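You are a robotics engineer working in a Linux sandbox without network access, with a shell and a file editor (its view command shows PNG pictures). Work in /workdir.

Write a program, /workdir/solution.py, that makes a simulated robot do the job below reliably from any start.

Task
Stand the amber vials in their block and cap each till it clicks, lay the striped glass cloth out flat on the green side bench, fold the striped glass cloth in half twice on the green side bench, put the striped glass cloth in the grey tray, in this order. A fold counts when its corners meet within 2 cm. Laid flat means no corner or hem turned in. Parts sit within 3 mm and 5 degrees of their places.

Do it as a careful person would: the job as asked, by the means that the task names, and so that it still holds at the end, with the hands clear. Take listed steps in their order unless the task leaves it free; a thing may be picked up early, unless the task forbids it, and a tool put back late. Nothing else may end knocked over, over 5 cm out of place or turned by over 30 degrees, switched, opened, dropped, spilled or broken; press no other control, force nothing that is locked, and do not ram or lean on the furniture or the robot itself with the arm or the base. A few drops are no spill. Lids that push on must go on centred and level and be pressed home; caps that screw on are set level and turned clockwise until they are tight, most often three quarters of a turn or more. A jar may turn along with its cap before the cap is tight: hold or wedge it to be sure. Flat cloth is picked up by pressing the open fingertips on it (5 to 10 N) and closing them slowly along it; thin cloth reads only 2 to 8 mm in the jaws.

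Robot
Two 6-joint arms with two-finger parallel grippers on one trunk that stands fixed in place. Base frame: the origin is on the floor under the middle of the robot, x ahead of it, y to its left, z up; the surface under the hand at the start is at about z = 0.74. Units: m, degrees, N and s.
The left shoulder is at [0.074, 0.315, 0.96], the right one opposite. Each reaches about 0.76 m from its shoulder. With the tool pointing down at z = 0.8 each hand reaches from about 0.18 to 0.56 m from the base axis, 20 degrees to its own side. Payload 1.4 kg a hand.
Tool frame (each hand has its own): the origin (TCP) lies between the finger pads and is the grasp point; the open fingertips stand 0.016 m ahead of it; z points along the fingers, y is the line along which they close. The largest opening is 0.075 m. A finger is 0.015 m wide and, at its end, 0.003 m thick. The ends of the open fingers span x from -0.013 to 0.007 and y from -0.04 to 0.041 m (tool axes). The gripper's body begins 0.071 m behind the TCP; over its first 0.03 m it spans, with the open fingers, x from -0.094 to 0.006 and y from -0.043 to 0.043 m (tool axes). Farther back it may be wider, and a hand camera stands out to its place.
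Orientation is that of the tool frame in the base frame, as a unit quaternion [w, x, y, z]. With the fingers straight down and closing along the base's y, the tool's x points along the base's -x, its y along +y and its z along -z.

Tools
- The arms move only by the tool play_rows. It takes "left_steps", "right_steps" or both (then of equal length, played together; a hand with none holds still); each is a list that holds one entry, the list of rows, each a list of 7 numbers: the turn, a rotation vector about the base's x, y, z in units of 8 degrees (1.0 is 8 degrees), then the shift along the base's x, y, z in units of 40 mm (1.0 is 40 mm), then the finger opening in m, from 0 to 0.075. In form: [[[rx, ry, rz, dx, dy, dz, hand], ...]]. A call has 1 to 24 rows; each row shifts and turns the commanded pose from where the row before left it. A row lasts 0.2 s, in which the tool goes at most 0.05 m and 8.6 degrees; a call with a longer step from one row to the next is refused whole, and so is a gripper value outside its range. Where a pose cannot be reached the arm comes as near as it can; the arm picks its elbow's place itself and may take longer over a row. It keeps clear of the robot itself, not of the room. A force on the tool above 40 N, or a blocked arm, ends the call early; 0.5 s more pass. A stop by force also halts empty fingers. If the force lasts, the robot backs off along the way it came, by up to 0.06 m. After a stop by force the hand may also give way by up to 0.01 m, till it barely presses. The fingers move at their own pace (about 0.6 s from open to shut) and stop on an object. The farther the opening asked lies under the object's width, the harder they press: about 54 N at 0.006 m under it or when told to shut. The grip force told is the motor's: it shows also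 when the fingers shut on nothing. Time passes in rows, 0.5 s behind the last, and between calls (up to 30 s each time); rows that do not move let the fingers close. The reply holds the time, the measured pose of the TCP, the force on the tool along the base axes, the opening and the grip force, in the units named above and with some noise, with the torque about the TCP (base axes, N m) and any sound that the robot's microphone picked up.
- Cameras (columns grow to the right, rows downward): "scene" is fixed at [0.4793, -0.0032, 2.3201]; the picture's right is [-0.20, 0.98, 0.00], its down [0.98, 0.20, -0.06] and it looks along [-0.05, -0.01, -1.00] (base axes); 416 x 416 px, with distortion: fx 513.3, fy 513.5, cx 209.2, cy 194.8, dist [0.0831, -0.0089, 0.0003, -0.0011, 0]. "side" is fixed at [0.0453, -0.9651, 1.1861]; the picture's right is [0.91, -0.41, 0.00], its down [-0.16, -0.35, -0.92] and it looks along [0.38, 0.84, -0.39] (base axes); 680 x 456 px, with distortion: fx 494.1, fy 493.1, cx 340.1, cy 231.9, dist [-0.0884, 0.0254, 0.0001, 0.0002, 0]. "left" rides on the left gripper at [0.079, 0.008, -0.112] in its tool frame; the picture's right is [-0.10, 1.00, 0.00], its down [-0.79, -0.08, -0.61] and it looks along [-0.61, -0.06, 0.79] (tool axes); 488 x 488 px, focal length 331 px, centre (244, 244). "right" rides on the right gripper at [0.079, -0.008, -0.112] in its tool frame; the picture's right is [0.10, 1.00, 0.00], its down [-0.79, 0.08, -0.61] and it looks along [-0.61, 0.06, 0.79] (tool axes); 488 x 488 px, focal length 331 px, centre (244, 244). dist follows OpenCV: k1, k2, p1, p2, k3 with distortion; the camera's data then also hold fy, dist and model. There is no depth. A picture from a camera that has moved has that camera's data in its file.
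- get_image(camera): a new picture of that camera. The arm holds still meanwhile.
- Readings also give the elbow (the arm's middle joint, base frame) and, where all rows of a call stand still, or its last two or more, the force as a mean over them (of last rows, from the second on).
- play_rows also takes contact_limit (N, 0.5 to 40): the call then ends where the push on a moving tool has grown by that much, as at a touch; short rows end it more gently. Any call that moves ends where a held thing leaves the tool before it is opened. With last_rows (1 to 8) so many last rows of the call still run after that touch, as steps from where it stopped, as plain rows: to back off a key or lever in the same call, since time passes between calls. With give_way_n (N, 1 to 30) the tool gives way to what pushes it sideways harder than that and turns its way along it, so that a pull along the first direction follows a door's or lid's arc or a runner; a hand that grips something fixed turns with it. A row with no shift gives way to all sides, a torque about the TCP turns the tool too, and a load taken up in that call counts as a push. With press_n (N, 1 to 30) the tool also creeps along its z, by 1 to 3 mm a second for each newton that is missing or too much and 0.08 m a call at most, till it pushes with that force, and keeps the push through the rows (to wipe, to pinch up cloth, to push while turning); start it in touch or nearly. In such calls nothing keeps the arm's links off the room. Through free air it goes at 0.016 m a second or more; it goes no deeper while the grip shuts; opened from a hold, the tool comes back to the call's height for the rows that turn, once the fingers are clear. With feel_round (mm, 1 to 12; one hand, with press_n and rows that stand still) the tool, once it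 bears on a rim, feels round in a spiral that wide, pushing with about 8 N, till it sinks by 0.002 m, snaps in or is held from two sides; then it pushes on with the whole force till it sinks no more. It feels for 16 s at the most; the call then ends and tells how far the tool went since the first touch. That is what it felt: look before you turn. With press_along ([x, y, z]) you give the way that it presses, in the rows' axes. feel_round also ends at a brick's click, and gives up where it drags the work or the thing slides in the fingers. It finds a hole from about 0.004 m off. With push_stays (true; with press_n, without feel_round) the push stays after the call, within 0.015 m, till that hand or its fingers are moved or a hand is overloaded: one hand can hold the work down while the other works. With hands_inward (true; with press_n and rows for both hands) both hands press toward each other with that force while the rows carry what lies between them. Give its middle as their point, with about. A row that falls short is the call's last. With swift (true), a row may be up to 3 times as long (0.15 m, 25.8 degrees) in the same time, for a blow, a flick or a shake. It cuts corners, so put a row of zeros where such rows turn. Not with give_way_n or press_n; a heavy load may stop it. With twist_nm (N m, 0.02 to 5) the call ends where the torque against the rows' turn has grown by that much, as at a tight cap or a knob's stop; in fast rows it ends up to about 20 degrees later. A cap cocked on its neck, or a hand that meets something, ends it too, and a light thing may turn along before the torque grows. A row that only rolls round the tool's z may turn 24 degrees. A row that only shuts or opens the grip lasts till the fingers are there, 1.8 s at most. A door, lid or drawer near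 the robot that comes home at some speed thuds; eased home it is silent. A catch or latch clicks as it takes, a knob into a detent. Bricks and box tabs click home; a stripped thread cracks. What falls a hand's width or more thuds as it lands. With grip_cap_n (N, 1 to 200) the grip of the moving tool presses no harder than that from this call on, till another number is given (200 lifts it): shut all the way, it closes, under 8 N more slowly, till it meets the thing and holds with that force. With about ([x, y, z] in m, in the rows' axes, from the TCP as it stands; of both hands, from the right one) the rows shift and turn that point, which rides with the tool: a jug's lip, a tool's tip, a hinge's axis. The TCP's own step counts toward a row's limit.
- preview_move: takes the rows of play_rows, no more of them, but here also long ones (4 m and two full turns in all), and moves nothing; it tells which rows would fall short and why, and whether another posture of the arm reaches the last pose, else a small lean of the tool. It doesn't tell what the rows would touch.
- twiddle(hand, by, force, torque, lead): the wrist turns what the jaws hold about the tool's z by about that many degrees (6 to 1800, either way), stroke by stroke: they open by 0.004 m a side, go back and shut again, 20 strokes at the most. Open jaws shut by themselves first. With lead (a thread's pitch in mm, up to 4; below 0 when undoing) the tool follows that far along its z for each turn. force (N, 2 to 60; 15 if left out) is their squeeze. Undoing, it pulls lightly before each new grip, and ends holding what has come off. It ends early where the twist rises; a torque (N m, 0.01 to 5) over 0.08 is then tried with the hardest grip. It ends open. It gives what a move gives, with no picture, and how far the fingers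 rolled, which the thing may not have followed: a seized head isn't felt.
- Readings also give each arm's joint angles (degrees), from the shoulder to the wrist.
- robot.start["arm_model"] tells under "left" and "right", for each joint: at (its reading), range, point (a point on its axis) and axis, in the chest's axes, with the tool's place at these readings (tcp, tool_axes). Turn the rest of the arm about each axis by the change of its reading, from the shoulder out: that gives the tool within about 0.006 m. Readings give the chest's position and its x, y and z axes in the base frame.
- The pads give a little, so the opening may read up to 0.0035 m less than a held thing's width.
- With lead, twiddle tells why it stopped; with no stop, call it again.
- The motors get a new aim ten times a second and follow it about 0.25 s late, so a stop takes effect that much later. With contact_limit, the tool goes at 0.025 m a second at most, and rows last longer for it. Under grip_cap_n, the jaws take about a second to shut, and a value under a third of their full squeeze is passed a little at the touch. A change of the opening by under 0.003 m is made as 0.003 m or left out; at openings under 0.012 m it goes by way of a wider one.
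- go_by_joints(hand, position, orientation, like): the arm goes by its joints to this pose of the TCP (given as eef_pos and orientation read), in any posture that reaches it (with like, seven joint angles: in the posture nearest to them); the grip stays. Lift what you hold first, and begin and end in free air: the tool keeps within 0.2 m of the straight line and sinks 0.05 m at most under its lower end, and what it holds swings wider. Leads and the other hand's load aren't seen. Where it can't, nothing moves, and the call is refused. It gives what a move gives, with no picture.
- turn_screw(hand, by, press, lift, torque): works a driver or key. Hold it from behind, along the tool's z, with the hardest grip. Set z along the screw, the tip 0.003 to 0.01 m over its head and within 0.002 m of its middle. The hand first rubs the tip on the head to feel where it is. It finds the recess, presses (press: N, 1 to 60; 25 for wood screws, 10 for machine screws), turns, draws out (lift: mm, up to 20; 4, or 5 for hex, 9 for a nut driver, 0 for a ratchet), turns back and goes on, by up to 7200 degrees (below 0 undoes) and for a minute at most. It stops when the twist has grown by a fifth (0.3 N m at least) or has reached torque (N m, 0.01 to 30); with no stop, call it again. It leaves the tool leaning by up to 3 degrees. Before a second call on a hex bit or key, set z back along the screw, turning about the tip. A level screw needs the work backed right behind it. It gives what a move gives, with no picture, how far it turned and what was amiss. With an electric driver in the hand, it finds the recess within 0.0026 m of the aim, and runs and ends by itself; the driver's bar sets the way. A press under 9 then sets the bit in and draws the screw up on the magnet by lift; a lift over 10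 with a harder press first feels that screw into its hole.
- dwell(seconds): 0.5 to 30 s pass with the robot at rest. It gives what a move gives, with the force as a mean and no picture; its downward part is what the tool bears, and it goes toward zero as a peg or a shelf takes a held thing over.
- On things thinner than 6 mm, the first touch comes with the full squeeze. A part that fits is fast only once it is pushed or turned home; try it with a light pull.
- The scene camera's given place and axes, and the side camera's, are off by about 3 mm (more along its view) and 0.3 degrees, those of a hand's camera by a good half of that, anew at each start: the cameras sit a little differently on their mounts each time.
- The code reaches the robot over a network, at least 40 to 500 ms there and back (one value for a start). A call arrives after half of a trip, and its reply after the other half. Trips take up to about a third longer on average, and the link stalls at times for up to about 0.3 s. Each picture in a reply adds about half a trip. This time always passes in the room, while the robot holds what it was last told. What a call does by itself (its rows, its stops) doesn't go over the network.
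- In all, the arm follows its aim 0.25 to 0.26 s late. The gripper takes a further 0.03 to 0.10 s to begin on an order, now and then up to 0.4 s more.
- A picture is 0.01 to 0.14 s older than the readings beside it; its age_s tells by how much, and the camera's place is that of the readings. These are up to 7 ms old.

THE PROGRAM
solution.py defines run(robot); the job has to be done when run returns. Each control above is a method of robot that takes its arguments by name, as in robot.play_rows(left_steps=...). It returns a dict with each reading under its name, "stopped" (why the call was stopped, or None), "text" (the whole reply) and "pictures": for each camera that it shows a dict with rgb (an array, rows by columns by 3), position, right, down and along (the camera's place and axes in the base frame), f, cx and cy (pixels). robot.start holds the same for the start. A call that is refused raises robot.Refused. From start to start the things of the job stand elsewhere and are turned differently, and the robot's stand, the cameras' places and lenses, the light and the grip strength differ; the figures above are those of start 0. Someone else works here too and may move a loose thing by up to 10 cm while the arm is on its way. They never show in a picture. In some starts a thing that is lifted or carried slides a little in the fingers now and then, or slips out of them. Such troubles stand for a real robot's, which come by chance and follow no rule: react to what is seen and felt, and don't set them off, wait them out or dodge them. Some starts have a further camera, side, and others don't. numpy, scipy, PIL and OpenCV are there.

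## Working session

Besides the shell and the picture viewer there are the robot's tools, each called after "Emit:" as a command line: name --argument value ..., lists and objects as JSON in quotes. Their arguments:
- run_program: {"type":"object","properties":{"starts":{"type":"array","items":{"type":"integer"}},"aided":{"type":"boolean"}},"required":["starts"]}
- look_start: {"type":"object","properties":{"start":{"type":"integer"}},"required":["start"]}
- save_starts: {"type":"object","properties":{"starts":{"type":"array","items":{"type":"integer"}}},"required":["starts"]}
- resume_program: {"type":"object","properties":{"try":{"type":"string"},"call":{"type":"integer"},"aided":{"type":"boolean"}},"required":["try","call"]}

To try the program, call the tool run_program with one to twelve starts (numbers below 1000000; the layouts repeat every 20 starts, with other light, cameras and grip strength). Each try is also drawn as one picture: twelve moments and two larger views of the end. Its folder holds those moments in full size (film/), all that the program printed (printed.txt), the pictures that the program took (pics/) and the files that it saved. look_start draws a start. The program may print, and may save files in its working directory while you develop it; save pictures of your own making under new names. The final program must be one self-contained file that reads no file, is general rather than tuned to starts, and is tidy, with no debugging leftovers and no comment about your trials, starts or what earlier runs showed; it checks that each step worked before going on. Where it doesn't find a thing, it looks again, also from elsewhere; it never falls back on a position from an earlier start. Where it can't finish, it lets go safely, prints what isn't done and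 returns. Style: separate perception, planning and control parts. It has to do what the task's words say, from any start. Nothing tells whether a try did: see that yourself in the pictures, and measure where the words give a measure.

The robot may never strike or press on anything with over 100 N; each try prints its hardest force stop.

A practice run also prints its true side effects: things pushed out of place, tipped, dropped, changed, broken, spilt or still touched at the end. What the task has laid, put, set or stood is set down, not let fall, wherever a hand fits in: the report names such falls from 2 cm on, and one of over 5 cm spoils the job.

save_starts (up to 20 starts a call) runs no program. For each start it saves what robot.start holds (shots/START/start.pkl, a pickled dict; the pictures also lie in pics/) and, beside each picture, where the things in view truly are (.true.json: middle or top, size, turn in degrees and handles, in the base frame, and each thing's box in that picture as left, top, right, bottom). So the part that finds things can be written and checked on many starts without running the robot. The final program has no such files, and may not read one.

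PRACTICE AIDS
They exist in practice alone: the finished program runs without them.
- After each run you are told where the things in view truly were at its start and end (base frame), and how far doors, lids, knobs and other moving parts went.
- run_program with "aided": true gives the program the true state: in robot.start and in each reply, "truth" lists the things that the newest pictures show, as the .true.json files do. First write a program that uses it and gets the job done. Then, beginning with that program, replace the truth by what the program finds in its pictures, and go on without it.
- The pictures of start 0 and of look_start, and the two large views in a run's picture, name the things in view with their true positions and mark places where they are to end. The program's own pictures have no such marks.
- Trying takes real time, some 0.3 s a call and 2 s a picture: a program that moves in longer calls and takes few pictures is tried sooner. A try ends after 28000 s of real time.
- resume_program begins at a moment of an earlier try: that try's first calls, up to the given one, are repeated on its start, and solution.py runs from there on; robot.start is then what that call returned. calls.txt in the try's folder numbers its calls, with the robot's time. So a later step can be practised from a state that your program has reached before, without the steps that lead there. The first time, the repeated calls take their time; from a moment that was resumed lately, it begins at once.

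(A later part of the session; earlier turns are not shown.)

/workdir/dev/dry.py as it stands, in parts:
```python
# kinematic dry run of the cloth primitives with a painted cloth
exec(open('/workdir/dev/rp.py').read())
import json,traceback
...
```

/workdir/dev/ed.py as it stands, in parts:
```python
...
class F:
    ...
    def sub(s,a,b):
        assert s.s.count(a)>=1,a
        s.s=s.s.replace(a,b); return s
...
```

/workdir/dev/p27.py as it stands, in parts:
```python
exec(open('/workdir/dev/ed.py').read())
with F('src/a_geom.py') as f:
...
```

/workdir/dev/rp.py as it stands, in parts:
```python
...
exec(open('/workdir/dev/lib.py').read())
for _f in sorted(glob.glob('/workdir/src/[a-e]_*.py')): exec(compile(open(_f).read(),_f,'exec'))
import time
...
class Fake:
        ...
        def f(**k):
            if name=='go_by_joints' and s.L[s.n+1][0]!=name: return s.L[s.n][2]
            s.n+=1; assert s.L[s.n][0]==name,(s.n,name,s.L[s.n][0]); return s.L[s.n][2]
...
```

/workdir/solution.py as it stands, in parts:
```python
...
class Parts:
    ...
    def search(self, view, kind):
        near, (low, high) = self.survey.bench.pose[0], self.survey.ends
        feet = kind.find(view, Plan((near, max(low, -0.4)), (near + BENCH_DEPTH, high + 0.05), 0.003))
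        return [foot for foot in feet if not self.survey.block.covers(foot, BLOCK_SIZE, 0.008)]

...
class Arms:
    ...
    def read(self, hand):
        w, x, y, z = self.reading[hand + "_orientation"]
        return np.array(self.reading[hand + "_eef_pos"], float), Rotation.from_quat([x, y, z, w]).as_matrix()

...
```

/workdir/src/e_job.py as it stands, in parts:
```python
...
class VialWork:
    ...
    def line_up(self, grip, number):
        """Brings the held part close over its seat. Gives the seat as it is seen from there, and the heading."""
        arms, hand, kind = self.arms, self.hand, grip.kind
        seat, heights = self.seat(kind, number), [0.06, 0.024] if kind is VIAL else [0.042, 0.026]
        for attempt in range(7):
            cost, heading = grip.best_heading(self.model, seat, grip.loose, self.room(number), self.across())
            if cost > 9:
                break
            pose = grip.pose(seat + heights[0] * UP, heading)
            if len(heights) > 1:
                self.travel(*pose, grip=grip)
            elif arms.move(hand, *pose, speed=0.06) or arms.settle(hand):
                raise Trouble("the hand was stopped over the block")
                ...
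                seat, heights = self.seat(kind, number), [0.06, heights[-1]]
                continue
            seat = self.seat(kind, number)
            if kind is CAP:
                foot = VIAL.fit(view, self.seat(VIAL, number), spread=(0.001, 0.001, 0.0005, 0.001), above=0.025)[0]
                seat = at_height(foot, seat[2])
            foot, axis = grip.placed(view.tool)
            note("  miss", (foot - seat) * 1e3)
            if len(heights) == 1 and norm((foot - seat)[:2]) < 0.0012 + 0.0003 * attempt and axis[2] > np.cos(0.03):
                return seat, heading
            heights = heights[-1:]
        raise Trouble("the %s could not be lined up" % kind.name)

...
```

```bash
cd /workdir; sed -n 52,66p src/b_cam.py; cat > /tmp/ed3.py <<'EOF'
exec(open('/workdir/dev/ed.py').read())
with F('src/e_job.py') as f:
    f.sub("for attempt in range(7):","for tried in range(7):")
    f.sub("0.0003 * attempt","0.0003 * tried")
import re
t=open('/workdir/src/b_cam.py').read()
m=re.search(r'\n    def rays\(self, pixels\):\n(?:        .*\n)+',t)
open('/workdir/dev/rp.py','a').write('\nclass _V:'+m.group(0)+'View.rays=_V.rays\n')
open('/workdir/src/b_cam.py','w').write(t.replace(m.group(0),''))
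t=open('/workdir/dev/rp.py').read()
t=t.replace("for _f in sorted(glob.glob('/workdir/src/[a-e]_*.py')):","for _f in ([os.environ['FINAL']] if os.environ.get('FINAL') else sorted(glob.glob('/workdir/src/[a-e]_*.py'))):")
open('/workdir/dev/rp.py','w').write(t)
EOF
python3 /tmp/ed3.py; sed -n 238,266p src/e_job.py | grep -n "attempt\|tried"; python3 dev/strip.py solution.py; python3 -m py_compile solution.py; (FINAL=/workdir/solution.py FOLDS=1 timeout 100 python3 dev/dry.py 8 2>&1 | tail -20); grep -n "#" solution.py | grep -v "====" | cut -c1-150
```

```text
        x, y = xy[..., 0], xy[..., 1]
        r2 = np.minimum(x * x + y * y, 2.0)
        gain = 1 + r2 * (k1 + r2 * (k2 + r2 * k3))
        return np.stack([x * gain + 2 * p1 * x * y + p2 * (r2 + 2 * x * x),
                         y * gain + 2 * p2 * x * y + p1 * (r2 + 2 * y * y)], axis=-1)

    def rays(self, pixels):
        seen = (np.asarray(pixels, float) - self.centre) / self.focal
        xy = seen
        for _ in range(6):
            xy = xy + seen - self.distort(xy)
        return np.concatenate([xy, np.ones_like(xy[..., :1])], axis=-1) @ self.axes.T


class HandView(View):
2:        for tried in range(7):
27:            if len(heights) == 1 and norm((foot - seat)[:2]) < 0.0012 + 0.0003 * tried and axis[2] > np.cos(0.03):
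unused var adjust unknown 585
unused var adjust unknown 586
unused arg likeness toward
unused arg likeness side
unused arg fold_lengthwise tried
unused arg brush tried
2673 lines; longest 149
8 edge 0.19 mid 0.02  room 34s g352 t258 l20 | f1 34s g213 t251 l29 | f2 37s g176 t189@:0/3 l84 | brush 40s g176 t189@:0/3 l56 | stow 60s g176 t187@:2/10 l58 | lookt 18s g390 t303 l24 | room2 20s g376 t266 l7 | back 31s g359 t348 l21 
11:# Geometry and kinematics
21:# The balls (x, y, z, radius in mm) round the upper arm, the forearm, the wrist and the hand that the arms keep apart.
218:# Perception: cameras, colours and edges
372:# Perception: the bench, the block and the tray, and the arms' calibration on them
592:# Perception: vials and caps
738:# Perception: the cloth
996:# Planning: paths, views and grips
1147:# Planning: holding cloth. A place is (x, y, z, heading, tilt, roll) of a hand's fingertips.
1352:# Planning: where to take the cloth next in order to spread it
1487:# Control
1847:# The job: getting to know the bench
1915:# The job: vials and caps
2208:# The job: making room for the cloth
2285:# The job: the cloth
2366:    # ----- spreading -----
2517:    # ----- folding and putting away -----
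2574:    # ----- the whole -----
2658:# The whole job
```

Emit:
run_program --starts '[620,621,622,623,624,625,626,627,628,629,630,631]'

```text
start 620: the program ran to its end; ended at 1513 s after 851 calls; force stops 0; side effects: none; picture: runs/040_start620/film.png
truly, at the start (base frame, m): amber vial middle [0.515, 0.42, 0.766], turned 52.0 degrees; amber vial middle [0.289, 0.198, 0.766], turned 8.0 degrees; amber vial middle [0.665, 0.475, 0.766], turned -99.0 degrees; amber vial middle [0.597, 0.507, 0.766], turned 42.0 degrees; white snap cap middle [0.367, 0.4, 0.746], turned 42.0 degrees; white snap cap middle [0.497, 0.167, 0.746], turned -69.0 degrees; white snap cap middle [0.316, 0.267, 0.746], turned 51.0 degrees; white snap cap middle [0.392, 0.197, 0.746], turned -103.0 degrees; striped glass cloth middle [0.489, -0.044, 0.763], its own corners [[0.587, -0.025, 0.741], [0.57, -0.131, 0.741], [0.483, -0.042, 0.785], [0.416, 0.075, 0.742]], 23% lying open; green side bench top [0.542, 0.01, 0.74], turned -90.0 degrees; grey tray top [0.472, -0.409, 0.744], turned -94.0 degrees; long vial block middle [0.442, 0.38, 0.751], turned -90.0 degrees
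truly, at the end (base frame, m): amber vial middle [0.445, 0.362, 0.772], turned 114.0 degrees; amber vial middle [0.445, 0.319, 0.772], turned 32.0 degrees; amber vial middle [0.665, 0.475, 0.766], turned -99.0 degrees; amber vial middle [0.305, 0.555, 0.766], turned 67.0 degrees; white snap cap middle [0.445, 0.362, 0.795], turned 13.0 degrees; white snap cap middle [0.34, -0.046, 0.754], turned 179.0 degrees; white snap cap middle [0.445, 0.319, 0.795], turned 59.0 degrees; white snap cap middle [0.372, -0.049, 0.754], turned 179.0 degrees; striped glass cloth middle [0.447, -0.401, 0.749], its own corners [[0.552, -0.475, 0.764], [0.559, -0.475, 0.758], [0.558, -0.478, 0.756], [0.549, -0.458, 0.75]], 25% lying open; green side bench top [0.542, 0.01, 0.74], turned -90.0 degrees; grey tray top [0.469, -0.407, 0.744], turned -92.0 degrees; long vial block middle [0.445, 0.382, 0.751], turned -90.0 degrees; grey tray middle [0.469, -0.407, 0.755], turned -92.0 degrees
A step did not work: the vial is not where it was
A step did not work: the vial is not where it was
A step did not work: the vial is not where it was
A step did not work: the vial is not where it was
A step did not work: the vial is not where it was
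A step did not work: the vial is not where it was
A step did not work: the vial is not where it was
A step did not work: the vial is not where it was
A step did not work: the vial is not where it was
A step did not work: the vial is not where it was
A step did not work: the vial is not where it was
A step did not work: the vial is not where it was
A step did not work: the vial is not where it was
A step did not work: the vial is not where it was
A step did not work: the vial is not where it was
The cloth is folded once.
The cloth is folded twice.
The cloth is lying folded in the tray.
Not done: stand 2 of the vials; cap 2 of the vials till they click; lay the cloth flat; fold the cloth twice.

start 621: the program ran to its end; ended at 896 s after 531 calls; force stops 0; side effects: none; picture: runs/040_start621/film.png
truly, at the start (base frame, m): amber vial middle [0.39, 0.589, 0.766], turned -47.0 degrees; amber vial middle [0.596, 0.54, 0.766], turned -127.0 degrees; amber vial middle [0.554, 0.588, 0.766], turned 1.0 degrees; amber vial middle [0.515, 0.471, 0.766], turned -142.0 degrees; white snap cap middle [0.446, 0.196, 0.746], turned 1.0 degrees; white snap cap middle [0.294, 0.512, 0.746], turned -32.0 degrees; white snap cap middle [0.317, 0.378, 0.746], turned 79.0 degrees; white snap cap middle [0.262, 0.36, 0.746], turned 68.0 degrees; striped glass cloth middle [0.484, 0.062, 0.76], its own corners [[0.588, 0.021, 0.741], [0.509, -0.054, 0.762], [0.453, 0.102, 0.785], [0.49, 0.187, 0.741]], 23% lying open; green side bench top [0.542, 0.01, 0.74], turned -90.0 degrees; grey tray top [0.496, -0.39, 0.744], turned -80.0 degrees; long vial block middle [0.442, 0.38, 0.751], turned -90.0 degrees
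truly, at the end (base frame, m): amber vial middle [0.449, 0.321, 0.772], turned -88.0 degrees; amber vial middle [0.448, 0.448, 0.772], turned -132.0 degrees; amber vial middle [0.449, 0.406, 0.772], turned 11.0 degrees; amber vial middle [0.448, 0.363, 0.772], turned -123.0 degrees; white snap cap middle [0.448, 0.448, 0.795], turned -95.0 degrees; white snap cap middle [0.449, 0.406, 0.795], turned -75.0 degrees; white snap cap middle [0.448, 0.363, 0.795], turned 61.0 degrees; white snap cap middle [0.449, 0.321, 0.795], turned 52.0 degrees; striped glass cloth middle [0.487, -0.397, 0.748], its own corners [[0.606, -0.458, 0.748], [0.601, -0.45, 0.757], [0.617, -0.45, 0.747], [0.62, -0.454, 0.749]], 26% lying open; green side bench top [0.542, 0.01, 0.74], turned -90.0 degrees; grey tray top [0.494, -0.39, 0.744], turned -78.0 degrees; long vial block middle [0.449, 0.385, 0.751], turned -90.0 degrees; grey tray middle [0.494, -0.39, 0.755], turned -78.0 degrees
The cloth is folded once.
The cloth is folded twice.
The cloth is lying folded in the tray.
All is done.

start 622: the program ran to its end; ended at 1110 s after 579 calls; force stops 0; side effects: none; picture: runs/040_start622/film.png
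truly, at the start (base frame, m): amber vial middle [0.512, 0.531, 0.766], turned -118.0 degrees; amber vial middle [0.303, 0.291, 0.766], turned -128.0 degrees; amber vial middle [0.478, 0.473, 0.766], turned 55.0 degrees; amber vial middle [0.538, 0.198, 0.766], turned 138.0 degrees; white snap cap middle [0.268, 0.493, 0.746], turned -164.0 degrees; white snap cap middle [0.308, 0.362, 0.746], turned 178.0 degrees; white snap cap middle [0.442, 0.258, 0.746], turned 18.0 degrees; white snap cap middle [0.512, 0.348, 0.746], turned 155.0 degrees; striped glass cloth middle [0.437, -0.021, 0.76], its own corners [[0.548, -0.038, 0.741], [0.484, -0.122, 0.741], [0.432, -0.01, 0.783], [0.366, 0.124, 0.741]], 26% lying open; green side bench top [0.492, 0.01, 0.74], turned -90.0 degrees; grey tray top [0.461, -0.309, 0.744], turned -107.0 degrees; long vial block middle [0.392, 0.38, 0.751], turned -90.0 degrees; grey tray middle [0.461, -0.309, 0.755], turned -107.0 degrees
truly, at the end (base frame, m): amber vial middle [0.394, 0.446, 0.772], turned -142.0 degrees; amber vial middle [0.392, 0.32, 0.772], turned -126.0 degrees; amber vial middle [0.392, 0.362, 0.772], turned 74.0 degrees; amber vial middle [0.393, 0.405, 0.772], turned -173.0 degrees; white snap cap middle [0.392, 0.362, 0.795], turned 152.0 degrees; white snap cap middle [0.392, 0.32, 0.795], turned 103.0 degrees; white snap cap middle [0.393, 0.405, 0.795], turned 23.0 degrees; white snap cap middle [0.394, 0.446, 0.795], turned 148.0 degrees; striped glass cloth middle [0.446, -0.312, 0.748], its own corners [[0.533, -0.426, 0.749], [0.531, -0.421, 0.75], [0.535, -0.412, 0.745], [0.533, -0.418, 0.748]], 27% lying open; green side bench top [0.492, 0.01, 0.74], turned -90.0 degrees; grey tray top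 [0.457, -0.312, 0.744], turned -105.0 degrees; long vial block middle [0.393, 0.384, 0.751], turned -91.0 degrees; grey tray middle [0.457, -0.312, 0.755], turned -105.0 degrees
The cloth is folded once.
The cloth is folded twice.
The cloth is lying folded in the tray.
All is done.

start 623: the program ran to its end; ended at 750 s after 523 calls; force stops 0; side effects: none; picture: runs/040_start623/film.png
truly, at the start (base frame, m): amber vial middle [0.589, 0.37, 0.766], turned -1.0 degrees; amber vial middle [0.299, 0.215, 0.766], turned -170.0 degrees; amber vial middle [0.594, 0.02, 0.766], turned -37.0 degrees; amber vial middle [0.457, 0.054, 0.766], turned -140.0 degrees; white snap cap middle [0.333, 0.09, 0.746], turned -95.0 degrees; white snap cap middle [0.347, 0.157, 0.746], turned 167.0 degrees; white snap cap middle [0.52, 0.288, 0.746], turned -81.0 degrees; white snap cap middle [0.371, 0.25, 0.746], turned 100.0 degrees; striped glass cloth middle [0.508, -0.197, 0.761], its own corners [[0.609, -0.224, 0.741], [0.53, -0.302, 0.758], [0.479, -0.16, 0.791], [0.506, -0.051, 0.746]], 24% lying open; green side bench top [0.542, -0.19, 0.74], turned -90.0 degrees; grey tray top [0.476, -0.535, 0.744], turned -71.0 degrees; long vial block middle [0.442, 0.18, 0.751], turned -90.0 degrees; grey tray middle [0.476, -0.535, 0.755], turned -71.0 degrees
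truly, at the end (base frame, m): amber vial middle [0.448, 0.203, 0.772], turned -10.0 degrees; amber vial middle [0.449, 0.119, 0.772], turned -150.0 degrees; amber vial middle [0.448, 0.245, 0.772], turned -15.0 degrees; amber vial middle [0.448, 0.162, 0.772], turned -59.0 degrees; white snap cap middle [0.448, 0.203, 0.795], turned -58.0 degrees; white snap cap middle [0.448, 0.162, 0.795], turned -177.0 degrees; white snap cap middle [0.448, 0.245, 0.795], turned -79.0 degrees; white snap cap middle [0.449, 0.119, 0.795], turned 109.0 degrees; striped glass cloth middle [0.485, -0.541, 0.748], its own corners [[0.619, -0.584, 0.745], [0.62, -0.588, 0.746], [0.623, -0.578, 0.756], [0.596, -0.598, 0.749]], 26% lying open; green side bench top [0.542, -0.19, 0.74], turned -90.0 degrees; grey tray top [0.48, -0.533, 0.744], turned -70.0 degrees; grey tray middle [0.48, -0.533, 0.755], turned -70.0 degrees; long vial block middle [0.448, 0.182, 0.751], turned -90.0 degrees
A step did not work: the fingers did not catch the cloth
The cloth is folded once.
The cloth is folded twice.
The cloth is lying folded in the tray.
Not done: fold the cloth twice.

start 624: the program ran to its end; ended at 948 s after 585 calls; force stops 0; side effects: none; picture: runs/040_start624/film.png
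truly, at the start (base frame, m): amber vial middle [0.343, 0.385, 0.766], turned -177.0 degrees; amber vial middle [0.585, 0.19, 0.766], turned 149.0 degrees; amber vial middle [0.355, 0.505, 0.766], turned -74.0 degrees; amber vial middle [0.368, 0.283, 0.766], turned 83.0 degrees; white snap cap middle [0.422, 0.194, 0.746], turned -39.0 degrees; white snap cap middle [0.353, 0.214, 0.746], turned 129.0 degrees; white snap cap middle [0.435, 0.528, 0.746], turned 178.0 degrees; white snap cap middle [0.635, 0.428, 0.746], turned -114.0 degrees; striped glass cloth middle [0.466, 0.012, 0.761], its own corners [[0.581, -0.015, 0.741], [0.501, -0.1, 0.746], [0.477, 0.011, 0.805], [0.438, 0.166, 0.745]], 25% lying open; green side bench top [0.542, -0.04, 0.74], turned -90.0 degrees; grey tray top [0.43, -0.48, 0.744], turned -91.0 degrees; long vial block middle [0.442, 0.33, 0.751], turned -90.0 degrees
truly, at the end (base frame, m): amber vial middle [0.447, 0.272, 0.772], turned 165.0 degrees; amber vial middle [0.448, 0.397, 0.772], turned 162.0 degrees; amber vial middle [0.448, 0.356, 0.772], turned -69.0 degrees; amber vial middle [0.448, 0.314, 0.772], turned 126.0 degrees; white snap cap middle [0.448, 0.314, 0.795], turned 37.0 degrees; white snap cap middle [0.447, 0.272, 0.795], turned 145.0 degrees; white snap cap middle [0.448, 0.356, 0.795], turned -174.0 degrees; white snap cap middle [0.448, 0.397, 0.795], turned -88.0 degrees; striped glass cloth middle [0.42, -0.474, 0.748], its own corners [[0.535, -0.546, 0.748], [0.528, -0.537, 0.75], [0.55, -0.538, 0.745], [0.538, -0.542, 0.748]], 25% lying open; green side bench top [0.542, -0.04, 0.74], turned -90.0 degrees; grey tray top [0.427, -0.471, 0.744], turned -89.0 degrees; grey tray middle [0.427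, -0.471, 0.755], turned -89.0 degrees; long vial block middle [0.448, 0.335, 0.751], turned -90.0 degrees
A step did not work: the cap has moved
A step did not work: the hands were stopped: stopped in row 3 (right hand): the held thing left the tool; the commanded pose is now the measured one
The cloth is folded once.
The cloth is folded twice.
The cloth is lying folded in the tray.
All is done.

start 625: the program ran to its end; ended at 1149 s after 682 calls; force stops 0; side effects: none; picture: runs/040_start625/film.png
truly, at the start (base frame, m): amber vial middle [0.258, 0.205, 0.766], turned -9.0 degrees; amber vial middle [0.273, 0.491, 0.766], turned -31.0 degrees; amber vial middle [0.413, 0.296, 0.766], turned -133.0 degrees; amber vial middle [0.57, 0.171, 0.766], turned 60.0 degrees; white snap cap middle [0.489, 0.101, 0.746], turned 49.0 degrees; white snap cap middle [0.411, 0.352, 0.746], turned 86.0 degrees; white snap cap middle [0.316, 0.122, 0.746], turned 114.0 degrees; white snap cap middle [0.25, 0.27, 0.746], turned -152.0 degrees; striped glass cloth middle [0.382, -0.09, 0.762], its own corners [[0.491, -0.076, 0.741], [0.468, -0.182, 0.741], [0.373, -0.079, 0.777], [0.285, 0.022, 0.741]], 28% lying open; grey tray top [0.391, -0.409, 0.744], turned -105.0 degrees; long vial block middle [0.342, 0.28, 0.751], turned -90.0 degrees; grey tray middle [0.391, -0.409, 0.755], turned -105.0 degrees
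truly, at the end (base frame, m): amber vial middle [0.341, 0.214, 0.772], turned 14.0 degrees; amber vial middle [0.341, 0.255, 0.772], turned -35.0 degrees; amber vial middle [0.342, 0.297, 0.772], turned -94.0 degrees; amber vial middle [0.341, 0.339, 0.772], turned 75.0 degrees; white snap cap middle [0.341, 0.339, 0.795], turned 106.0 degrees; white snap cap middle [0.342, 0.297, 0.795], turned 75.0 degrees; white snap cap middle [0.341, 0.255, 0.795], turned 139.0 degrees; white snap cap middle [0.341, 0.214, 0.795], turned -77.0 degrees; striped glass cloth middle [0.376, -0.417, 0.747], its own corners [[0.477, -0.512, 0.755], [0.473, -0.501, 0.758], [0.473, -0.512, 0.747], [0.474, -0.514, 0.756]], 26% lying open; green side bench top [0.442, -0.09, 0.74], turned -90.0 degrees; grey tray top [0.393, -0.409, 0.744], turned -103.0 degrees; grey tray middle [0.393, -0.409, 0.755], turned -103.0 degrees; long vial block middle [0.342, 0.276, 0.751], turned -90.0 degrees
A step did not work: the hands were stopped: stopped in row 4 (left hand): the held thing left the tool; the commanded pose is now the measured one
A step did not work: the hands were stopped: stopped in row 4 (left hand): the held thing left the tool; the commanded pose is now the measured one
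The cloth is folded once.
The cloth is folded twice.
The cloth is lying folded in the tray.
All is done.

start 626: the program ran to its end; ended at 1155 s after 622 calls; force stops 0; side effects: none; picture: runs/040_start626/film.png
truly, at the start (base frame, m): amber vial middle [0.404, 0.37, 0.766], turned 63.0 degrees; amber vial middle [0.602, 0.161, 0.766], turned -163.0 degrees; amber vial middle [0.351, 0.264, 0.766], turned -37.0 degrees; amber vial middle [0.685, 0.243, 0.766], turned 32.0 degrees; white snap cap middle [0.484, 0.112, 0.746], turned 130.0 degrees; white snap cap middle [0.652, 0.122, 0.746], turned -30.0 degrees; white snap cap middle [0.602, 0.332, 0.746], turned 6.0 degrees; white snap cap middle [0.401, 0.43, 0.746], turned -67.0 degrees; striped glass cloth middle [0.552, -0.146, 0.759], its own corners [[0.655, -0.107, 0.741], [0.653, -0.216, 0.741], [0.506, -0.116, 0.757], [0.436, -0.028, 0.742]], 26% lying open; green side bench top [0.592, -0.09, 0.74], turned -90.0 degrees; grey tray top [0.511, -0.412, 0.744], turned -64.0 degrees; long vial block middle [0.492, 0.28, 0.751], turned -90.0 degrees; grey tray middle [0.511, -0.412, 0.755], turned -64.0 degrees
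truly, at the end (base frame, m): amber vial middle [0.491, 0.255, 0.772], turned 93.0 degrees; amber vial middle [0.49, 0.296, 0.772], turned -119.0 degrees; amber vial middle [0.491, 0.213, 0.772], turned -30.0 degrees; amber vial middle [0.49, 0.339, 0.772], turned 58.0 degrees; white snap cap middle [0.491, 0.255, 0.795], turned 155.0 degrees; white snap cap middle [0.49, 0.339, 0.795], turned -12.0 degrees; white snap cap middle [0.49, 0.296, 0.795], turned 3.0 degrees; white snap cap middle [0.491, 0.213, 0.795], turned -87.0 degrees; striped glass cloth middle [0.49, -0.42, 0.747], its own corners [[0.628, -0.443, 0.75], [0.625, -0.439, 0.745], [0.623, -0.439, 0.759], [0.63, -0.44, 0.752]], 26% lying open; green side bench top [0.592, -0.09, 0.74], turned -90.0 degrees; grey tray top [0.507, -0.408, 0.744], turned -63.0 degrees; grey tray middle [0.507, -0.408, 0.755], turned -63.0 degrees; long vial block middle [0.49, 0.276, 0.751], turned -89.0 degrees
A step did not work: the fingers did not catch the cloth
The cloth is folded once.
The cloth is folded twice.
The cloth is lying folded in the tray.
All is done.

start 627: the program ran to its end; ended at 1378 s after 928 calls; force stops 0; side effects: none; picture: runs/040_start627/film.png
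truly, at the start (base frame, m): amber vial middle [0.541, 0.066, 0.766], turned -22.0 degrees; amber vial middle [0.47, 0.073, 0.766], turned -141.0 degrees; amber vial middle [0.579, 0.162, 0.766], turned -103.0 degrees; amber vial middle [0.532, 0.317, 0.766], turned 67.0 degrees; white snap cap middle [0.303, 0.295, 0.746], turned -77.0 degrees; white snap cap middle [0.304, 0.354, 0.746], turned 104.0 degrees; white snap cap middle [0.507, 0.418, 0.746], turned -124.0 degrees; white snap cap middle [0.314, 0.163, 0.746], turned -4.0 degrees; striped glass cloth middle [0.376, -0.227, 0.762], its own corners [[0.482, -0.216, 0.741], [0.461, -0.315, 0.747], [0.358, -0.245, 0.778], [0.328, -0.105, 0.741]], 24% lying open; green side bench top [0.492, -0.14, 0.74], turned -90.0 degrees; grey tray top [0.432, -0.514, 0.744], turned -74.0 degrees; long vial block middle [0.392, 0.23, 0.751], turned -90.0 degrees; grey tray middle [0.432, -0.514, 0.755], turned -74.0 degrees
truly, at the end (base frame, m): amber vial middle [0.389, 0.252, 0.772], turned 44.0 degrees; amber vial middle [0.389, 0.167, 0.772], turned -110.0 degrees; amber vial middle [0.389, 0.294, 0.772], turned -97.0 degrees; amber vial middle [0.389, 0.21, 0.772], turned 95.0 degrees; white snap cap middle [0.389, 0.167, 0.795], turned -76.0 degrees; white snap cap middle [0.389, 0.21, 0.795], turned 92.0 degrees; white snap cap middle [0.389, 0.294, 0.795], turned -139.0 degrees; white snap cap middle [0.389, 0.252, 0.795], turned 64.0 degrees; striped glass cloth middle [0.416, -0.52, 0.748], its own corners [[0.551, -0.567, 0.75], [0.546, -0.564, 0.745], [0.541, -0.557, 0.764], [0.541, -0.562, 0.763]], 27% lying open; green side bench top [0.492, -0.14, 0.74], turned -90.0 degrees; grey tray top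 [0.428, -0.511, 0.744], turned -73.0 degrees; grey tray middle [0.428, -0.511, 0.755], turned -73.0 degrees; long vial block middle [0.389, 0.231, 0.751], turned -90.0 degrees
A step did not work: the vial did not go in
The cloth is folded once.
The cloth is not yet folded twice.
The cloth is folded once.
The cloth is folded twice.
The cloth is lying folded in the tray.
Not done: lay the cloth flat; fold the cloth once.

start 628: the program ran to its end; ended at 811 s after 531 calls; force stops 0; side effects: none; picture: runs/040_start628/film.png
truly, at the start (base frame, m): amber vial middle [0.352, 0.773, 0.766], turned 168.0 degrees; amber vial middle [0.424, 0.754, 0.766], turned 126.0 degrees; amber vial middle [0.639, 0.532, 0.766], turned -143.0 degrees; amber vial middle [0.301, 0.307, 0.766], turned -81.0 degrees; white snap cap middle [0.403, 0.313, 0.746], turned -37.0 degrees; white snap cap middle [0.514, 0.544, 0.746], turned 130.0 degrees; white snap cap middle [0.313, 0.543, 0.746], turned 125.0 degrees; white snap cap middle [0.49, 0.682, 0.746], turned 89.0 degrees; striped glass cloth middle [0.458, 0.165, 0.761], its own corners [[0.574, 0.171, 0.741], [0.547, 0.069, 0.747], [0.44, 0.181, 0.794], [0.399, 0.3, 0.741]], 26% lying open; green side bench top [0.492, 0.16, 0.74], turned -90.0 degrees; grey tray top [0.455, -0.147, 0.744], turned -90.0 degrees; grey tray middle [0.455, -0.147, 0.755], turned -90.0 degrees; long vial block middle [0.392, 0.53, 0.751], turned -90.0 degrees
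truly, at the end (base frame, m): amber vial middle [0.4, 0.505, 0.772], turned 140.0 degrees; amber vial middle [0.401, 0.547, 0.772], turned 103.0 degrees; amber vial middle [0.403, 0.589, 0.772], turned -136.0 degrees; amber vial middle [0.399, 0.463, 0.772], turned -85.0 degrees; white snap cap middle [0.399, 0.463, 0.795], turned -92.0 degrees; white snap cap middle [0.401, 0.547, 0.795], turned 100.0 degrees; white snap cap middle [0.4, 0.505, 0.795], turned 29.0 degrees; white snap cap middle [0.403, 0.589, 0.795], turned 76.0 degrees; striped glass cloth middle [0.436, -0.16, 0.747], its own corners [[0.549, -0.241, 0.745], [0.55, -0.242, 0.747], [0.553, -0.239, 0.751], [0.549, -0.236, 0.76]], 26% lying open; green side bench top [0.492, 0.16, 0.74], turned -90.0 degrees; grey tray top [0.455, -0.153, 0.744], turned -88.0 degrees; long vial block middle [0.4, 0.526, 0.751], turned -92.0 degrees
The cloth is folded once.
The cloth is folded twice.
The cloth is lying folded in the tray.
All is done.

start 629: the program ran to its end; ended at 1264 s after 818 calls; force stops 0; side effects: none; picture: runs/040_start629/film.png
truly, at the start (base frame, m): amber vial middle [0.523, 0.394, 0.766], turned 145.0 degrees; amber vial middle [0.408, 0.372, 0.766], turned 6.0 degrees; amber vial middle [0.633, 0.032, 0.766], turned 15.0 degrees; amber vial middle [0.244, 0.224, 0.766], turned 166.0 degrees; white snap cap middle [0.333, 0.451, 0.746], turned 93.0 degrees; white snap cap middle [0.492, 0.165, 0.746], turned 51.0 degrees; white snap cap middle [0.295, 0.215, 0.746], turned -14.0 degrees; white snap cap middle [0.605, 0.186, 0.746], turned -94.0 degrees; striped glass cloth middle [0.403, -0.215, 0.763], its own corners [[0.511, -0.236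, 0.741], [0.452, -0.331, 0.741], [0.393, -0.2, 0.781], [0.354, -0.07, 0.741]], 25% lying open; green side bench top [0.492, -0.14, 0.74], turned -90.0 degrees; grey tray top [0.505, -0.545, 0.744], turned -94.0 degrees; long vial block middle [0.392, 0.23, 0.751], turned -90.0 degrees
truly, at the end (base frame, m): amber vial middle [0.391, 0.248, 0.772], turned 175.0 degrees; amber vial middle [0.391, 0.205, 0.772], turned 35.0 degrees; amber vial middle [0.39, 0.289, 0.772], turned 76.0 degrees; amber vial middle [0.391, 0.163, 0.772], turned -168.0 degrees; white snap cap middle [0.391, 0.205, 0.795], turned 65.0 degrees; white snap cap middle [0.391, 0.248, 0.795], turned 69.0 degrees; white snap cap middle [0.391, 0.163, 0.795], turned 6.0 degrees; white snap cap middle [0.39, 0.289, 0.795], turned -80.0 degrees; striped glass cloth middle [0.475, -0.548, 0.748], its own corners [[0.588, -0.63, 0.745], [0.587, -0.631, 0.747], [0.584, -0.631, 0.759], [0.582, -0.619, 0.765]], 26% lying open; green side bench top [0.492, -0.14, 0.74], turned -90.0 degrees; grey tray top [0.502, -0.541, 0.744], turned -93.0 degrees; long vial block middle [0.391, 0.226, 0.751], turned -90.0 degrees; grey tray middle [0.502, -0.541, 0.755], turned -93.0 degrees
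A step did not work: the hands were stopped: left hand out of reach, approached as far as the arm can
A step did not work: the fingers did not catch the cloth
The cloth is folded once.
The cloth is folded twice.
The cloth is lying folded in the tray.
Not done: lay the cloth flat; fold the cloth once.

start 630: the program ran to its end; ended at 818 s after 524 calls; force stops 0; side effects: none; picture: runs/040_start630/film.png
truly, at the start (base frame, m): amber vial middle [0.547, 0.601, 0.766], turned 95.0 degrees; amber vial middle [0.438, 0.768, 0.766], turned -45.0 degrees; amber vial middle [0.282, 0.803, 0.766], turned 100.0 degrees; amber vial middle [0.566, 0.736, 0.766], turned -168.0 degrees; white snap cap middle [0.317, 0.576, 0.746], turned -165.0 degrees; white snap cap middle [0.291, 0.678, 0.746], turned -72.0 degrees; white snap cap middle [0.506, 0.534, 0.746], turned -97.0 degrees; white snap cap middle [0.394, 0.395, 0.746], turned -45.0 degrees; striped glass cloth middle [0.405, 0.214, 0.762], its own corners [[0.516, 0.213, 0.741], [0.479, 0.123, 0.741], [0.381, 0.224, 0.754], [0.354, 0.362, 0.743]], 25% lying open; green side bench top [0.492, 0.26, 0.74], turned -90.0 degrees; grey tray top [0.52, -0.15, 0.744], turned -116.0 degrees; long vial block middle [0.392, 0.63, 0.751], turned -90.0 degrees; grey tray middle [0.52, -0.15, 0.755], turned -116.0 degrees
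truly, at the end (base frame, m): amber vial middle [0.391, 0.609, 0.772], turned 66.0 degrees; amber vial middle [0.392, 0.651, 0.772], turned -111.0 degrees; amber vial middle [0.392, 0.567, 0.772], turned 38.0 degrees; amber vial middle [0.391, 0.694, 0.772], turned 124.0 degrees; white snap cap middle [0.391, 0.609, 0.795], turned 108.0 degrees; white snap cap middle [0.392, 0.651, 0.795], turned -131.0 degrees; white snap cap middle [0.391, 0.694, 0.795], turned -125.0 degrees; white snap cap middle [0.392, 0.567, 0.795], turned -61.0 degrees; striped glass cloth middle [0.503, -0.147, 0.747], its own corners [[0.582, -0.264, 0.748], [0.579, -0.261, 0.75], [0.576, -0.26, 0.745], [0.577, -0.265, 0.747]], 26% lying open; green side bench top [0.492, 0.26, 0.74], turned -90.0 degrees; grey tray top [0.52, -0.149, 0.744], turned -114.0 degrees; long vial block middle [0.392, 0.63, 0.751], turned -90.0 degrees; blue box middle [0.142, -0.785, 0.767], turned -90.0 degrees
The cloth is folded once.
The cloth is folded twice.
The cloth is lying folded in the tray.
All is done.

start 631: the program ran to its end; ended at 1525 s after 881 calls; force stops 0; side effects: none; picture: runs/040_start631/film.png
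truly, at the start (base frame, m): amber vial middle [0.621, 0.35, 0.766], turned -74.0 degrees; amber vial middle [0.336, 0.228, 0.766], turned 165.0 degrees; amber vial middle [0.695, 0.428, 0.766], turned -136.0 degrees; amber vial middle [0.542, 0.373, 0.766], turned 64.0 degrees; white snap cap middle [0.402, 0.044, 0.746], turned -166.0 degrees; white snap cap middle [0.462, 0.104, 0.746], turned -14.0 degrees; white snap cap middle [0.609, 0.121, 0.746], turned -149.0 degrees; white snap cap middle [0.313, 0.372, 0.746], turned -126.0 degrees; striped glass cloth middle [0.48, -0.158, 0.759], its own corners [[0.594, -0.168, 0.741], [0.553, -0.256, 0.741], [0.469, -0.158, 0.77], [0.453, -0.004, 0.741]], 27% lying open; green side bench top [0.542, -0.09, 0.74], turned -90.0 degrees; grey tray top [0.462, -0.444, 0.744], turned -111.0 degrees; long vial block middle [0.442, 0.28, 0.751], turned -90.0 degrees
truly, at the end (base frame, m): amber vial middle [0.441, 0.3, 0.772], turned -37.0 degrees; amber vial middle [0.445, 0.215, 0.772], turned -177.0 degrees; amber vial middle [0.438, 0.342, 0.772], turned -132.0 degrees; amber vial middle [0.443, 0.258, 0.772], turned 59.0 degrees; white snap cap middle [0.438, 0.342, 0.795], turned -126.0 degrees; white snap cap middle [0.443, 0.258, 0.795], turned 16.0 degrees; white snap cap middle [0.441, 0.3, 0.795], turned -129.0 degrees; white snap cap middle [0.445, 0.215, 0.795], turned -139.0 degrees; striped glass cloth middle [0.449, -0.439, 0.747], its own corners [[0.531, -0.55, 0.747], [0.531, -0.552, 0.749], [0.528, -0.55, 0.757], [0.489, -0.476, 0.75]], 26% lying open; green side bench top [0.542, -0.09, 0.74], turned -90.0 degrees; grey tray top [0.463, -0.441, 0.744], turned -110.0 degrees; grey tray middle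 [0.463, -0.441, 0.755], turned -110.0 degrees; long vial block middle [0.441, 0.279, 0.751], turned -87.0 degrees
A step did not work: the fingers did not get round the vial
A step did not work: the fingers did not get round the vial
A step did not work: the fingers did not get round the vial
A step did not work: the cap is not where it was
A step did not work: the cap is not where it was
A step did not work: the cap has moved
A step did not work: the cap is not where it was
A step did not work: the cap is not where it was
A step did not work: no cap was found
A step did not work: the hands were stopped: stopped in row 3 (left hand): the held thing left the tool; the commanded pose is now the measured one
The cloth is folded once.
A step did not work: the cloth is out of reach
A step did not work: the cloth is out of reach
A step did not work: the cloth is out of reach
The cloth is not yet folded twice.
A step did not work: the fingers did not catch the cloth
The cloth is folded once.
The cloth is folded twice.
The cloth is lying folded in the tray.
Not done: lay the cloth flat.
```

```bash
cd /workdir; cp solution.py solution_040.py; ls runs/040_start620/ ; ls runs/040_start620/pics | grep png | head -90 | tr '\n' ' '; sed -n 1,200p runs/040_start620/calls.txt | cut -c1-70 | awk 'NR>60' | grep -i "image" | tr '\n' ';'
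```

```text
calls.txt
film
film.png
pics
printed.txt
solution.py
000_left.png 000_right.png 000_scene.png 000_side.png 002_left.png 003_right.png 004_scene.png 005_side.png 007_left.png 008_right.png 011_left.png 012_right.png 014_left.png 015_right.png 018_left.png 019_right.png 021_left.png 022_right.png 025_left.png 026_right.png 028_left.png 029_right.png 034_left.png 039_left.png 046_left.png 049_left.png 059_left.png 061_left.png 070_left.png 073_left.png 080_left.png 084_left.png 095_left.png 100_left.png 106_left.png 114_left.png 118_scene.png 120_left.png 122_left.png 125_left.png 127_left.png 129_left.png 131_left.png 135_scene.png 137_left.png 139_left.png 141_left.png 144_left.png 146_left.png 148_left.png 151_scene.png 153_left.png 155_left.png 157_left.png 160_left.png 162_left.png 164_left.png 167_scene.png 169_left.png 171_left.png 173_left.png 176_left.png 178_left.png 180_left.png 183_scene.png 185_left.png 187_left.png 189_left.png 192_left.png 194_left.png 196_left.png 198_left.png 202_scene.png 204_left.png 206_left.png 208_left.png 211_left.png 213_left.png 215_left.png 217_left.png 220_scene.png 222_left.png 224_left.png 226_left.png 228_left.png 230_left.png 233_left.png 236_scene.png 238_left.png 240_left.png 61 102.0 s get_image;66 110.1 s get_image;70 114.7 s get_image;78 144.2 s get_image;83 150.1 s get_image;88 158.9 s get_image;95 168.9 s get_image;98 172.1 s get_image;100 175.5 s get_image;102 178.8 s get_image;104 181.8 s get_image;106 184.8 s get_image;108 187.8 s get_image;110 191.1 s get_image;113 194.3 s get_image;115 197.9 s get_image;117 201.3 s get_image;119 204.1 s get_image;121 207.1 s get_image;123 210.0 s get_image;125 213.3 s get_image;128 216.4 s get_image;130 219.8 s get_image;132 223.2 s get_image;134 226.0 s get_image;136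 229.0 s get_image;138 231.9 s get_image;140 235.2 s get_image;143 238.5 s get_image;145 242.2 s get_image;147 245.6 s get_image;149 248.5 s get_image;151 251.5 s get_image;153 254.7 s get_image;155 258.1 s get_image;158 261.5 s get_image;160 266.9 s get_image;162 272.0 s get_image;164 275.4 s get_image;166 278.4 s get_image;168 281.5 s get_image;170 284.8 s get_image;172 288.4 s get_image;175 291.8 s get_image;177 297.3 s get_image;179 302.6 s get_image;181 306.1 s get_image;183 309.1 s get_image;185 312.5 s get_image;187 315.7 s get_image;189 319.6 s get_image;192 322.9 s get_image;194 326.6 s get_image;196 330.1 s get_image;198 333.2 s get_image;200 336.4 s get_image;
```

```bash
cd /workdir; sed -n 60,146p src/b_things.py; sed -n 72,135p src/e_job.py; sed -n 190,236p src/e_job.py
```

```text
        """Points, normals and tangents of the silhouette seen from the eye."""
        first = unit(np.cross(axis, eye))
        spokes = circle(1.0)[1] @ np.array([first, np.cross(axis, first), axis])
        tangents = np.cross(axis, spokes)
        normals = np.cross(tangents, eye) * np.sign(eye @ axis)
        ring = self.rings[np.argmax(np.column_stack([np.sum(normals * spokes, 1), normals @ axis]) @ self.rings.T, axis=1)]
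        sides = [(way * self.rings[1, 0] * first + z * axis, way * first, axis)
                 for way in (-1, 1) for z in np.arange(0.004, self.rings[1, 1] - 0.002, 0.0045)]
        return np.concatenate([[ring[:, :1] * spokes + ring[:, 1:] * axis, spokes, tangents], np.swapaxes(sides, 0, 1)], axis=1)


class Vial(Round):
    name, radius, height, least_share = "vial", 0.0123, 0.052, 0.55
    rings = np.array([(0.0112, 0.0008), (0.0117, 0.040), (0.0103, 0.052)])

    def edge_image(self, view):
        return 0.15 * np.minimum(view.light, view.bench_light) - np.minimum(view.red, 0.3)

    def likeness(self, view, feet, toward, side):
        amber = np.clip(np.minimum(view.red + 0.05, view.amber - 0.15) / 0.12, 0, 1) * view.clear
        amber *= view.light < view.bench_light - 0.15

        def mean(places):
            return np.mean([sample(amber, view.project(feet + a * toward + b * side + z * UP)) for a, b, z in places], 0)

        inside = mean([(0.006, 0, 0.004), (-0.007, 0, 0.051)] + [(0, b, z) for b in (-0.007, 0.007) for z in (0.015, 0.03, 0.045)])
        return inside - 0.7 * mean([(0.02, 0, 0), (-0.017, 0, 0.052), (0, 0.018, 0.035), (0, -0.018, 0.035)])


class Cap(Round):
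    name, radius, height, least_share = "cap", 0.014, 0.013, 0.68
    rings = np.array([(0.014, 0.0), (0.014, 0.0122), (0.0133, 0.013)])

    def edge_image(self, view):
        return [0.2 * view.light, 1.5 * view.green, 0.7 * view.red]

    def likeness(self, view, feet, toward, side):
        def ring(image, radius):
            return np.array([sample(image, view.project(feet + self.height * UP + p)) for p in circle(radius, 8)[0]])

        white = (view.light > view.bench_light - 0.1) & (np.abs(view.green) < 0.08) & (view.red < 0.15) & (view.clear > 0)
        step = np.clip((ring(view.light, 0.010) - ring(view.light, 0.019)) / 0.25, -1, 1)
        return (ring(white.astype(np.float32), 0.010) * step).mean(axis=0)


VIAL, CAP = Vial(), Cap()


class Part:
    def __init__(self, kind, foot, seen_from):
        self.kind, self.foot, self.seen_from = kind, foot, seen_from


class Parts:
    """The vials and caps that stand loose on the bench, kept up to date from the hand cameras' pictures."""

    def __init__(self, survey):
        self.survey, self.items = survey, []

    def of(self, kind):
        return [part for part in self.items if part.kind is kind]

    def search(self, view, kind):
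        near, (low, high) = self.survey.bench.pose[0], self.survey.ends
        feet = kind.find(view, Plan((near, max(low, -0.4)), (near + BENCH_DEPTH, high + 0.05), 0.003))
        return [foot for foot in feet if not self.survey.block.covers(foot, BLOCK_SIZE, 0.008)]

    def notice(self, view):
        """Takes in a picture. Gives the parts that it shows."""
        seen = []
        for part in list(self.items):
            if np.all(greenness(view, view.project(part.foot + circle(0.004, 4)[0] + 0.8 * part.kind.height * UP)) > 0.6):
                if norm(part.foot - view.position) < view.range:
                    self.items.remove(part)
        for kind in (VIAL, CAP):
            for foot in self.search(view, kind):
                distance = norm(foot - view.position)
                known = [part for part in self.of(kind) if norm(part.foot - foot) < 0.02]
                seen.append(known[0] if known else Part(kind, foot, distance))
                if not known:
                    self.items.append(seen[-1])
                elif distance < max(seen[-1].seen_from, 0.3):
                    seen[-1].foot, seen[-1].seen_from = foot, distance
        return seen

    def posts(self, but=None):
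        return [(*part.foot[:2], part.kind.radius, BENCH_Z + part.kind.height) for part in self.items if part is not but]
# =====================================================================================================
# The job: vials and caps
# =====================================================================================================

HOLE_FLOOR, CAP_OVERLAP = BLOCK_TOP - 0.016, 0.010
HOLES = range(4)


class VialWork:
    """Stands the vials in the block and caps them."""

    def __init__(self, place):
        self.arms, self.survey, self.block = place.arms, place.survey, place.survey.block
        self.hand, self.model, self.parts = "left", place.models["left"], Parts(place.survey)
        self.filled, self.unclicked, self.held = {VIAL: set(), CAP: set()}, set(), None
        self.heap = heap_posts(self.survey.views + place.fixed_views, self.survey)
        for view in self.survey.views:
            self.parts.notice(view)

    def seat(self, kind, number):
        """Where the foot of a part is to end."""
        z = HOLE_FLOOR + (VIAL.height - CAP_OVERLAP if kind is CAP else 0.0)
        return self.block.placed(at_height(hole_centres()[number], z))

    def room(self, but=None):
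        slab = self.block.placed([(x, y, 0) for x in np.linspace(-0.019, 0.019, 4) for y in np.linspace(-0.079, 0.079, 14)])
        posts = [(x, y, 0.009, BLOCK_TOP) for x, y, _ in slab] + self.heap + self.parts.posts(but)
        posts += [(x, y, 0.008, TRAY_TOP) for x, y, _ in self.survey.tray.placed(rectangle(TRAY_SIZE, 0, 0.02, 0)[0])]
        posts += [(*self.seat(kind, number)[:2], kind.radius, self.seat(kind, number)[2] + kind.height)
                  for kind, numbers in self.filled.items() for number in numbers if number != but]
        return Room(posts, self.survey)

    def across(self):
        return float(np.degrees(self.block.pose[2]))

    def travel(self, p, R, jaws=None, grip=None):
        """Goes up, over and down to a pose, high enough for the hand and what it holds."""
        arms, hand = self.arms, self.hand
        (start, axes), cloud = arms.goal[hand], hand_cloud(self.model, OPEN)
        cloud = cloud if grip is None else np.vstack([cloud, grip.foot])
        height = CRUISE - min((cloud @ R[2]).min(), (cloud @ axes[2]).min())
        jaws = arms.jaws[hand] if jaws is None else jaws
        stations = [(at_height(start, height), axes)] if start[2] < height - 0.002 else []
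        stations += [(at_height(p, max(p[2], height)), R, jaws)] + ([(p, R, jaws)] if p[2] < height else [])
        if arms.through([{hand: station} for station in stations], speed=0.18):
            raise Trouble("the hand was stopped on its way")
        if grip is not None and arms.opening(hand) < 0.01:
            raise Trouble("the %s was lost" % grip.kind.name)

    def look_at(self, target, distance=0.33, turn=0.0, grip=None):
        pose = gaze(self.model, target, distance, turn, 10)
        if pose is not None:
            self.travel(*pose, OPEN if grip is None else None, grip)
        return self.arms.picture(self.hand)

    def hunt(self):
        """Looks round the block until all parts that are still wanted are known."""
        wanted = {kind: len(HOLES) - len(numbers) for kind, numbers in self.filled.items()}
        if all(len(self.parts.of(kind)) >= count for kind, count in wanted.items()):
            return
        scene, centre = self.arms.picture("scene"), at_height(self.block.pose, BENCH_Z)
        hints = [foot for kind in wanted for foot in self.parts.search(scene, kind)]
        places = [centre + (x, y, 0) for x, y in ((0.2, 0.15), (0.2, -0.15), (0, -0.3), (-0.1, -0.1), (-0.1, 0.12), (0.05, 0.28))]
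        for number, target in enumerate(hints + places):
        arms.hold({hand: 0.0})
        self.parts.items.remove(part)
        if abs(arms.opening(hand) + 0.001 - 2 * kind.radius) > 0.003:
            raise Trouble("the fingers did not close on the %s" % kind.name)
        grip.foot, self.held = R.T @ (foot - p) * (1, 0, 1), grip

    def release(self, grip):
        self.arms.relax(self.hand)
        self.arms.hold({self.hand: grip.loose}, rows=2)
        self.held = None
        self.arms.shift(self.hand, (0.03 if grip.kind is VIAL else 0.02) * UP, speed=0.05)

    def set_aside(self, grip):
        """Stands the held part on a free spot of the bench."""
        spot = free_spot(self.model, grip, self.room())
        if spot is None:
            raise Trouble("there is no room for the " + grip.kind.name)
        foot, heading = spot
        note("aside", foot, heading)
        self.travel(*grip.pose(foot + 0.02 * UP, heading), grip=grip)
        grip.see(self.arms.picture(self.hand, border=2))
        self.arms.move(self.hand, *grip.pose(foot + 0.006 * UP, heading), speed=0.04)
        self.arms.move(self.hand, *grip.pose(foot - 0.004 * UP, heading), speed=0.02)
        self.release(grip)
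        self.parts.items.append(Part(grip.kind, foot, 0.3))

    def fetch(self, kind, number):
        """Picks up the nearest loose part for this hole. One that takes a steep hand is first brought nearer."""
        self.hunt()
        if not self.parts.of(kind):
            raise Trouble("no %s was found" % kind.name)
        part = min(self.parts.of(kind), key=lambda part: self.model.distance(part.foot))
        room, seat = self.room(part), self.seat(kind, number)
        _, grip, heading = plan_pick(self.model, kind, part.foot, room, seat, self.across())
        easy = plan_pick(self.model, kind, seat, self.room(number), None, None)[1]
        if grip is None or easy is not None and grip.tilt > max(20, easy.tilt + 10):
            _, grip, heading = plan_pick(self.model, kind, part.foot, room, None, None)
            if grip is None:
                raise Trouble("a %s is out of reach" % kind.name)
            self.take(part, grip, heading)
            self.set_aside(grip)
            return None
        self.take(part, grip, heading)
        return grip

    def line_up(self, grip, number):
        """Brings the held part close over its seat. Gives the seat as it is seen from there, and the heading."""
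```

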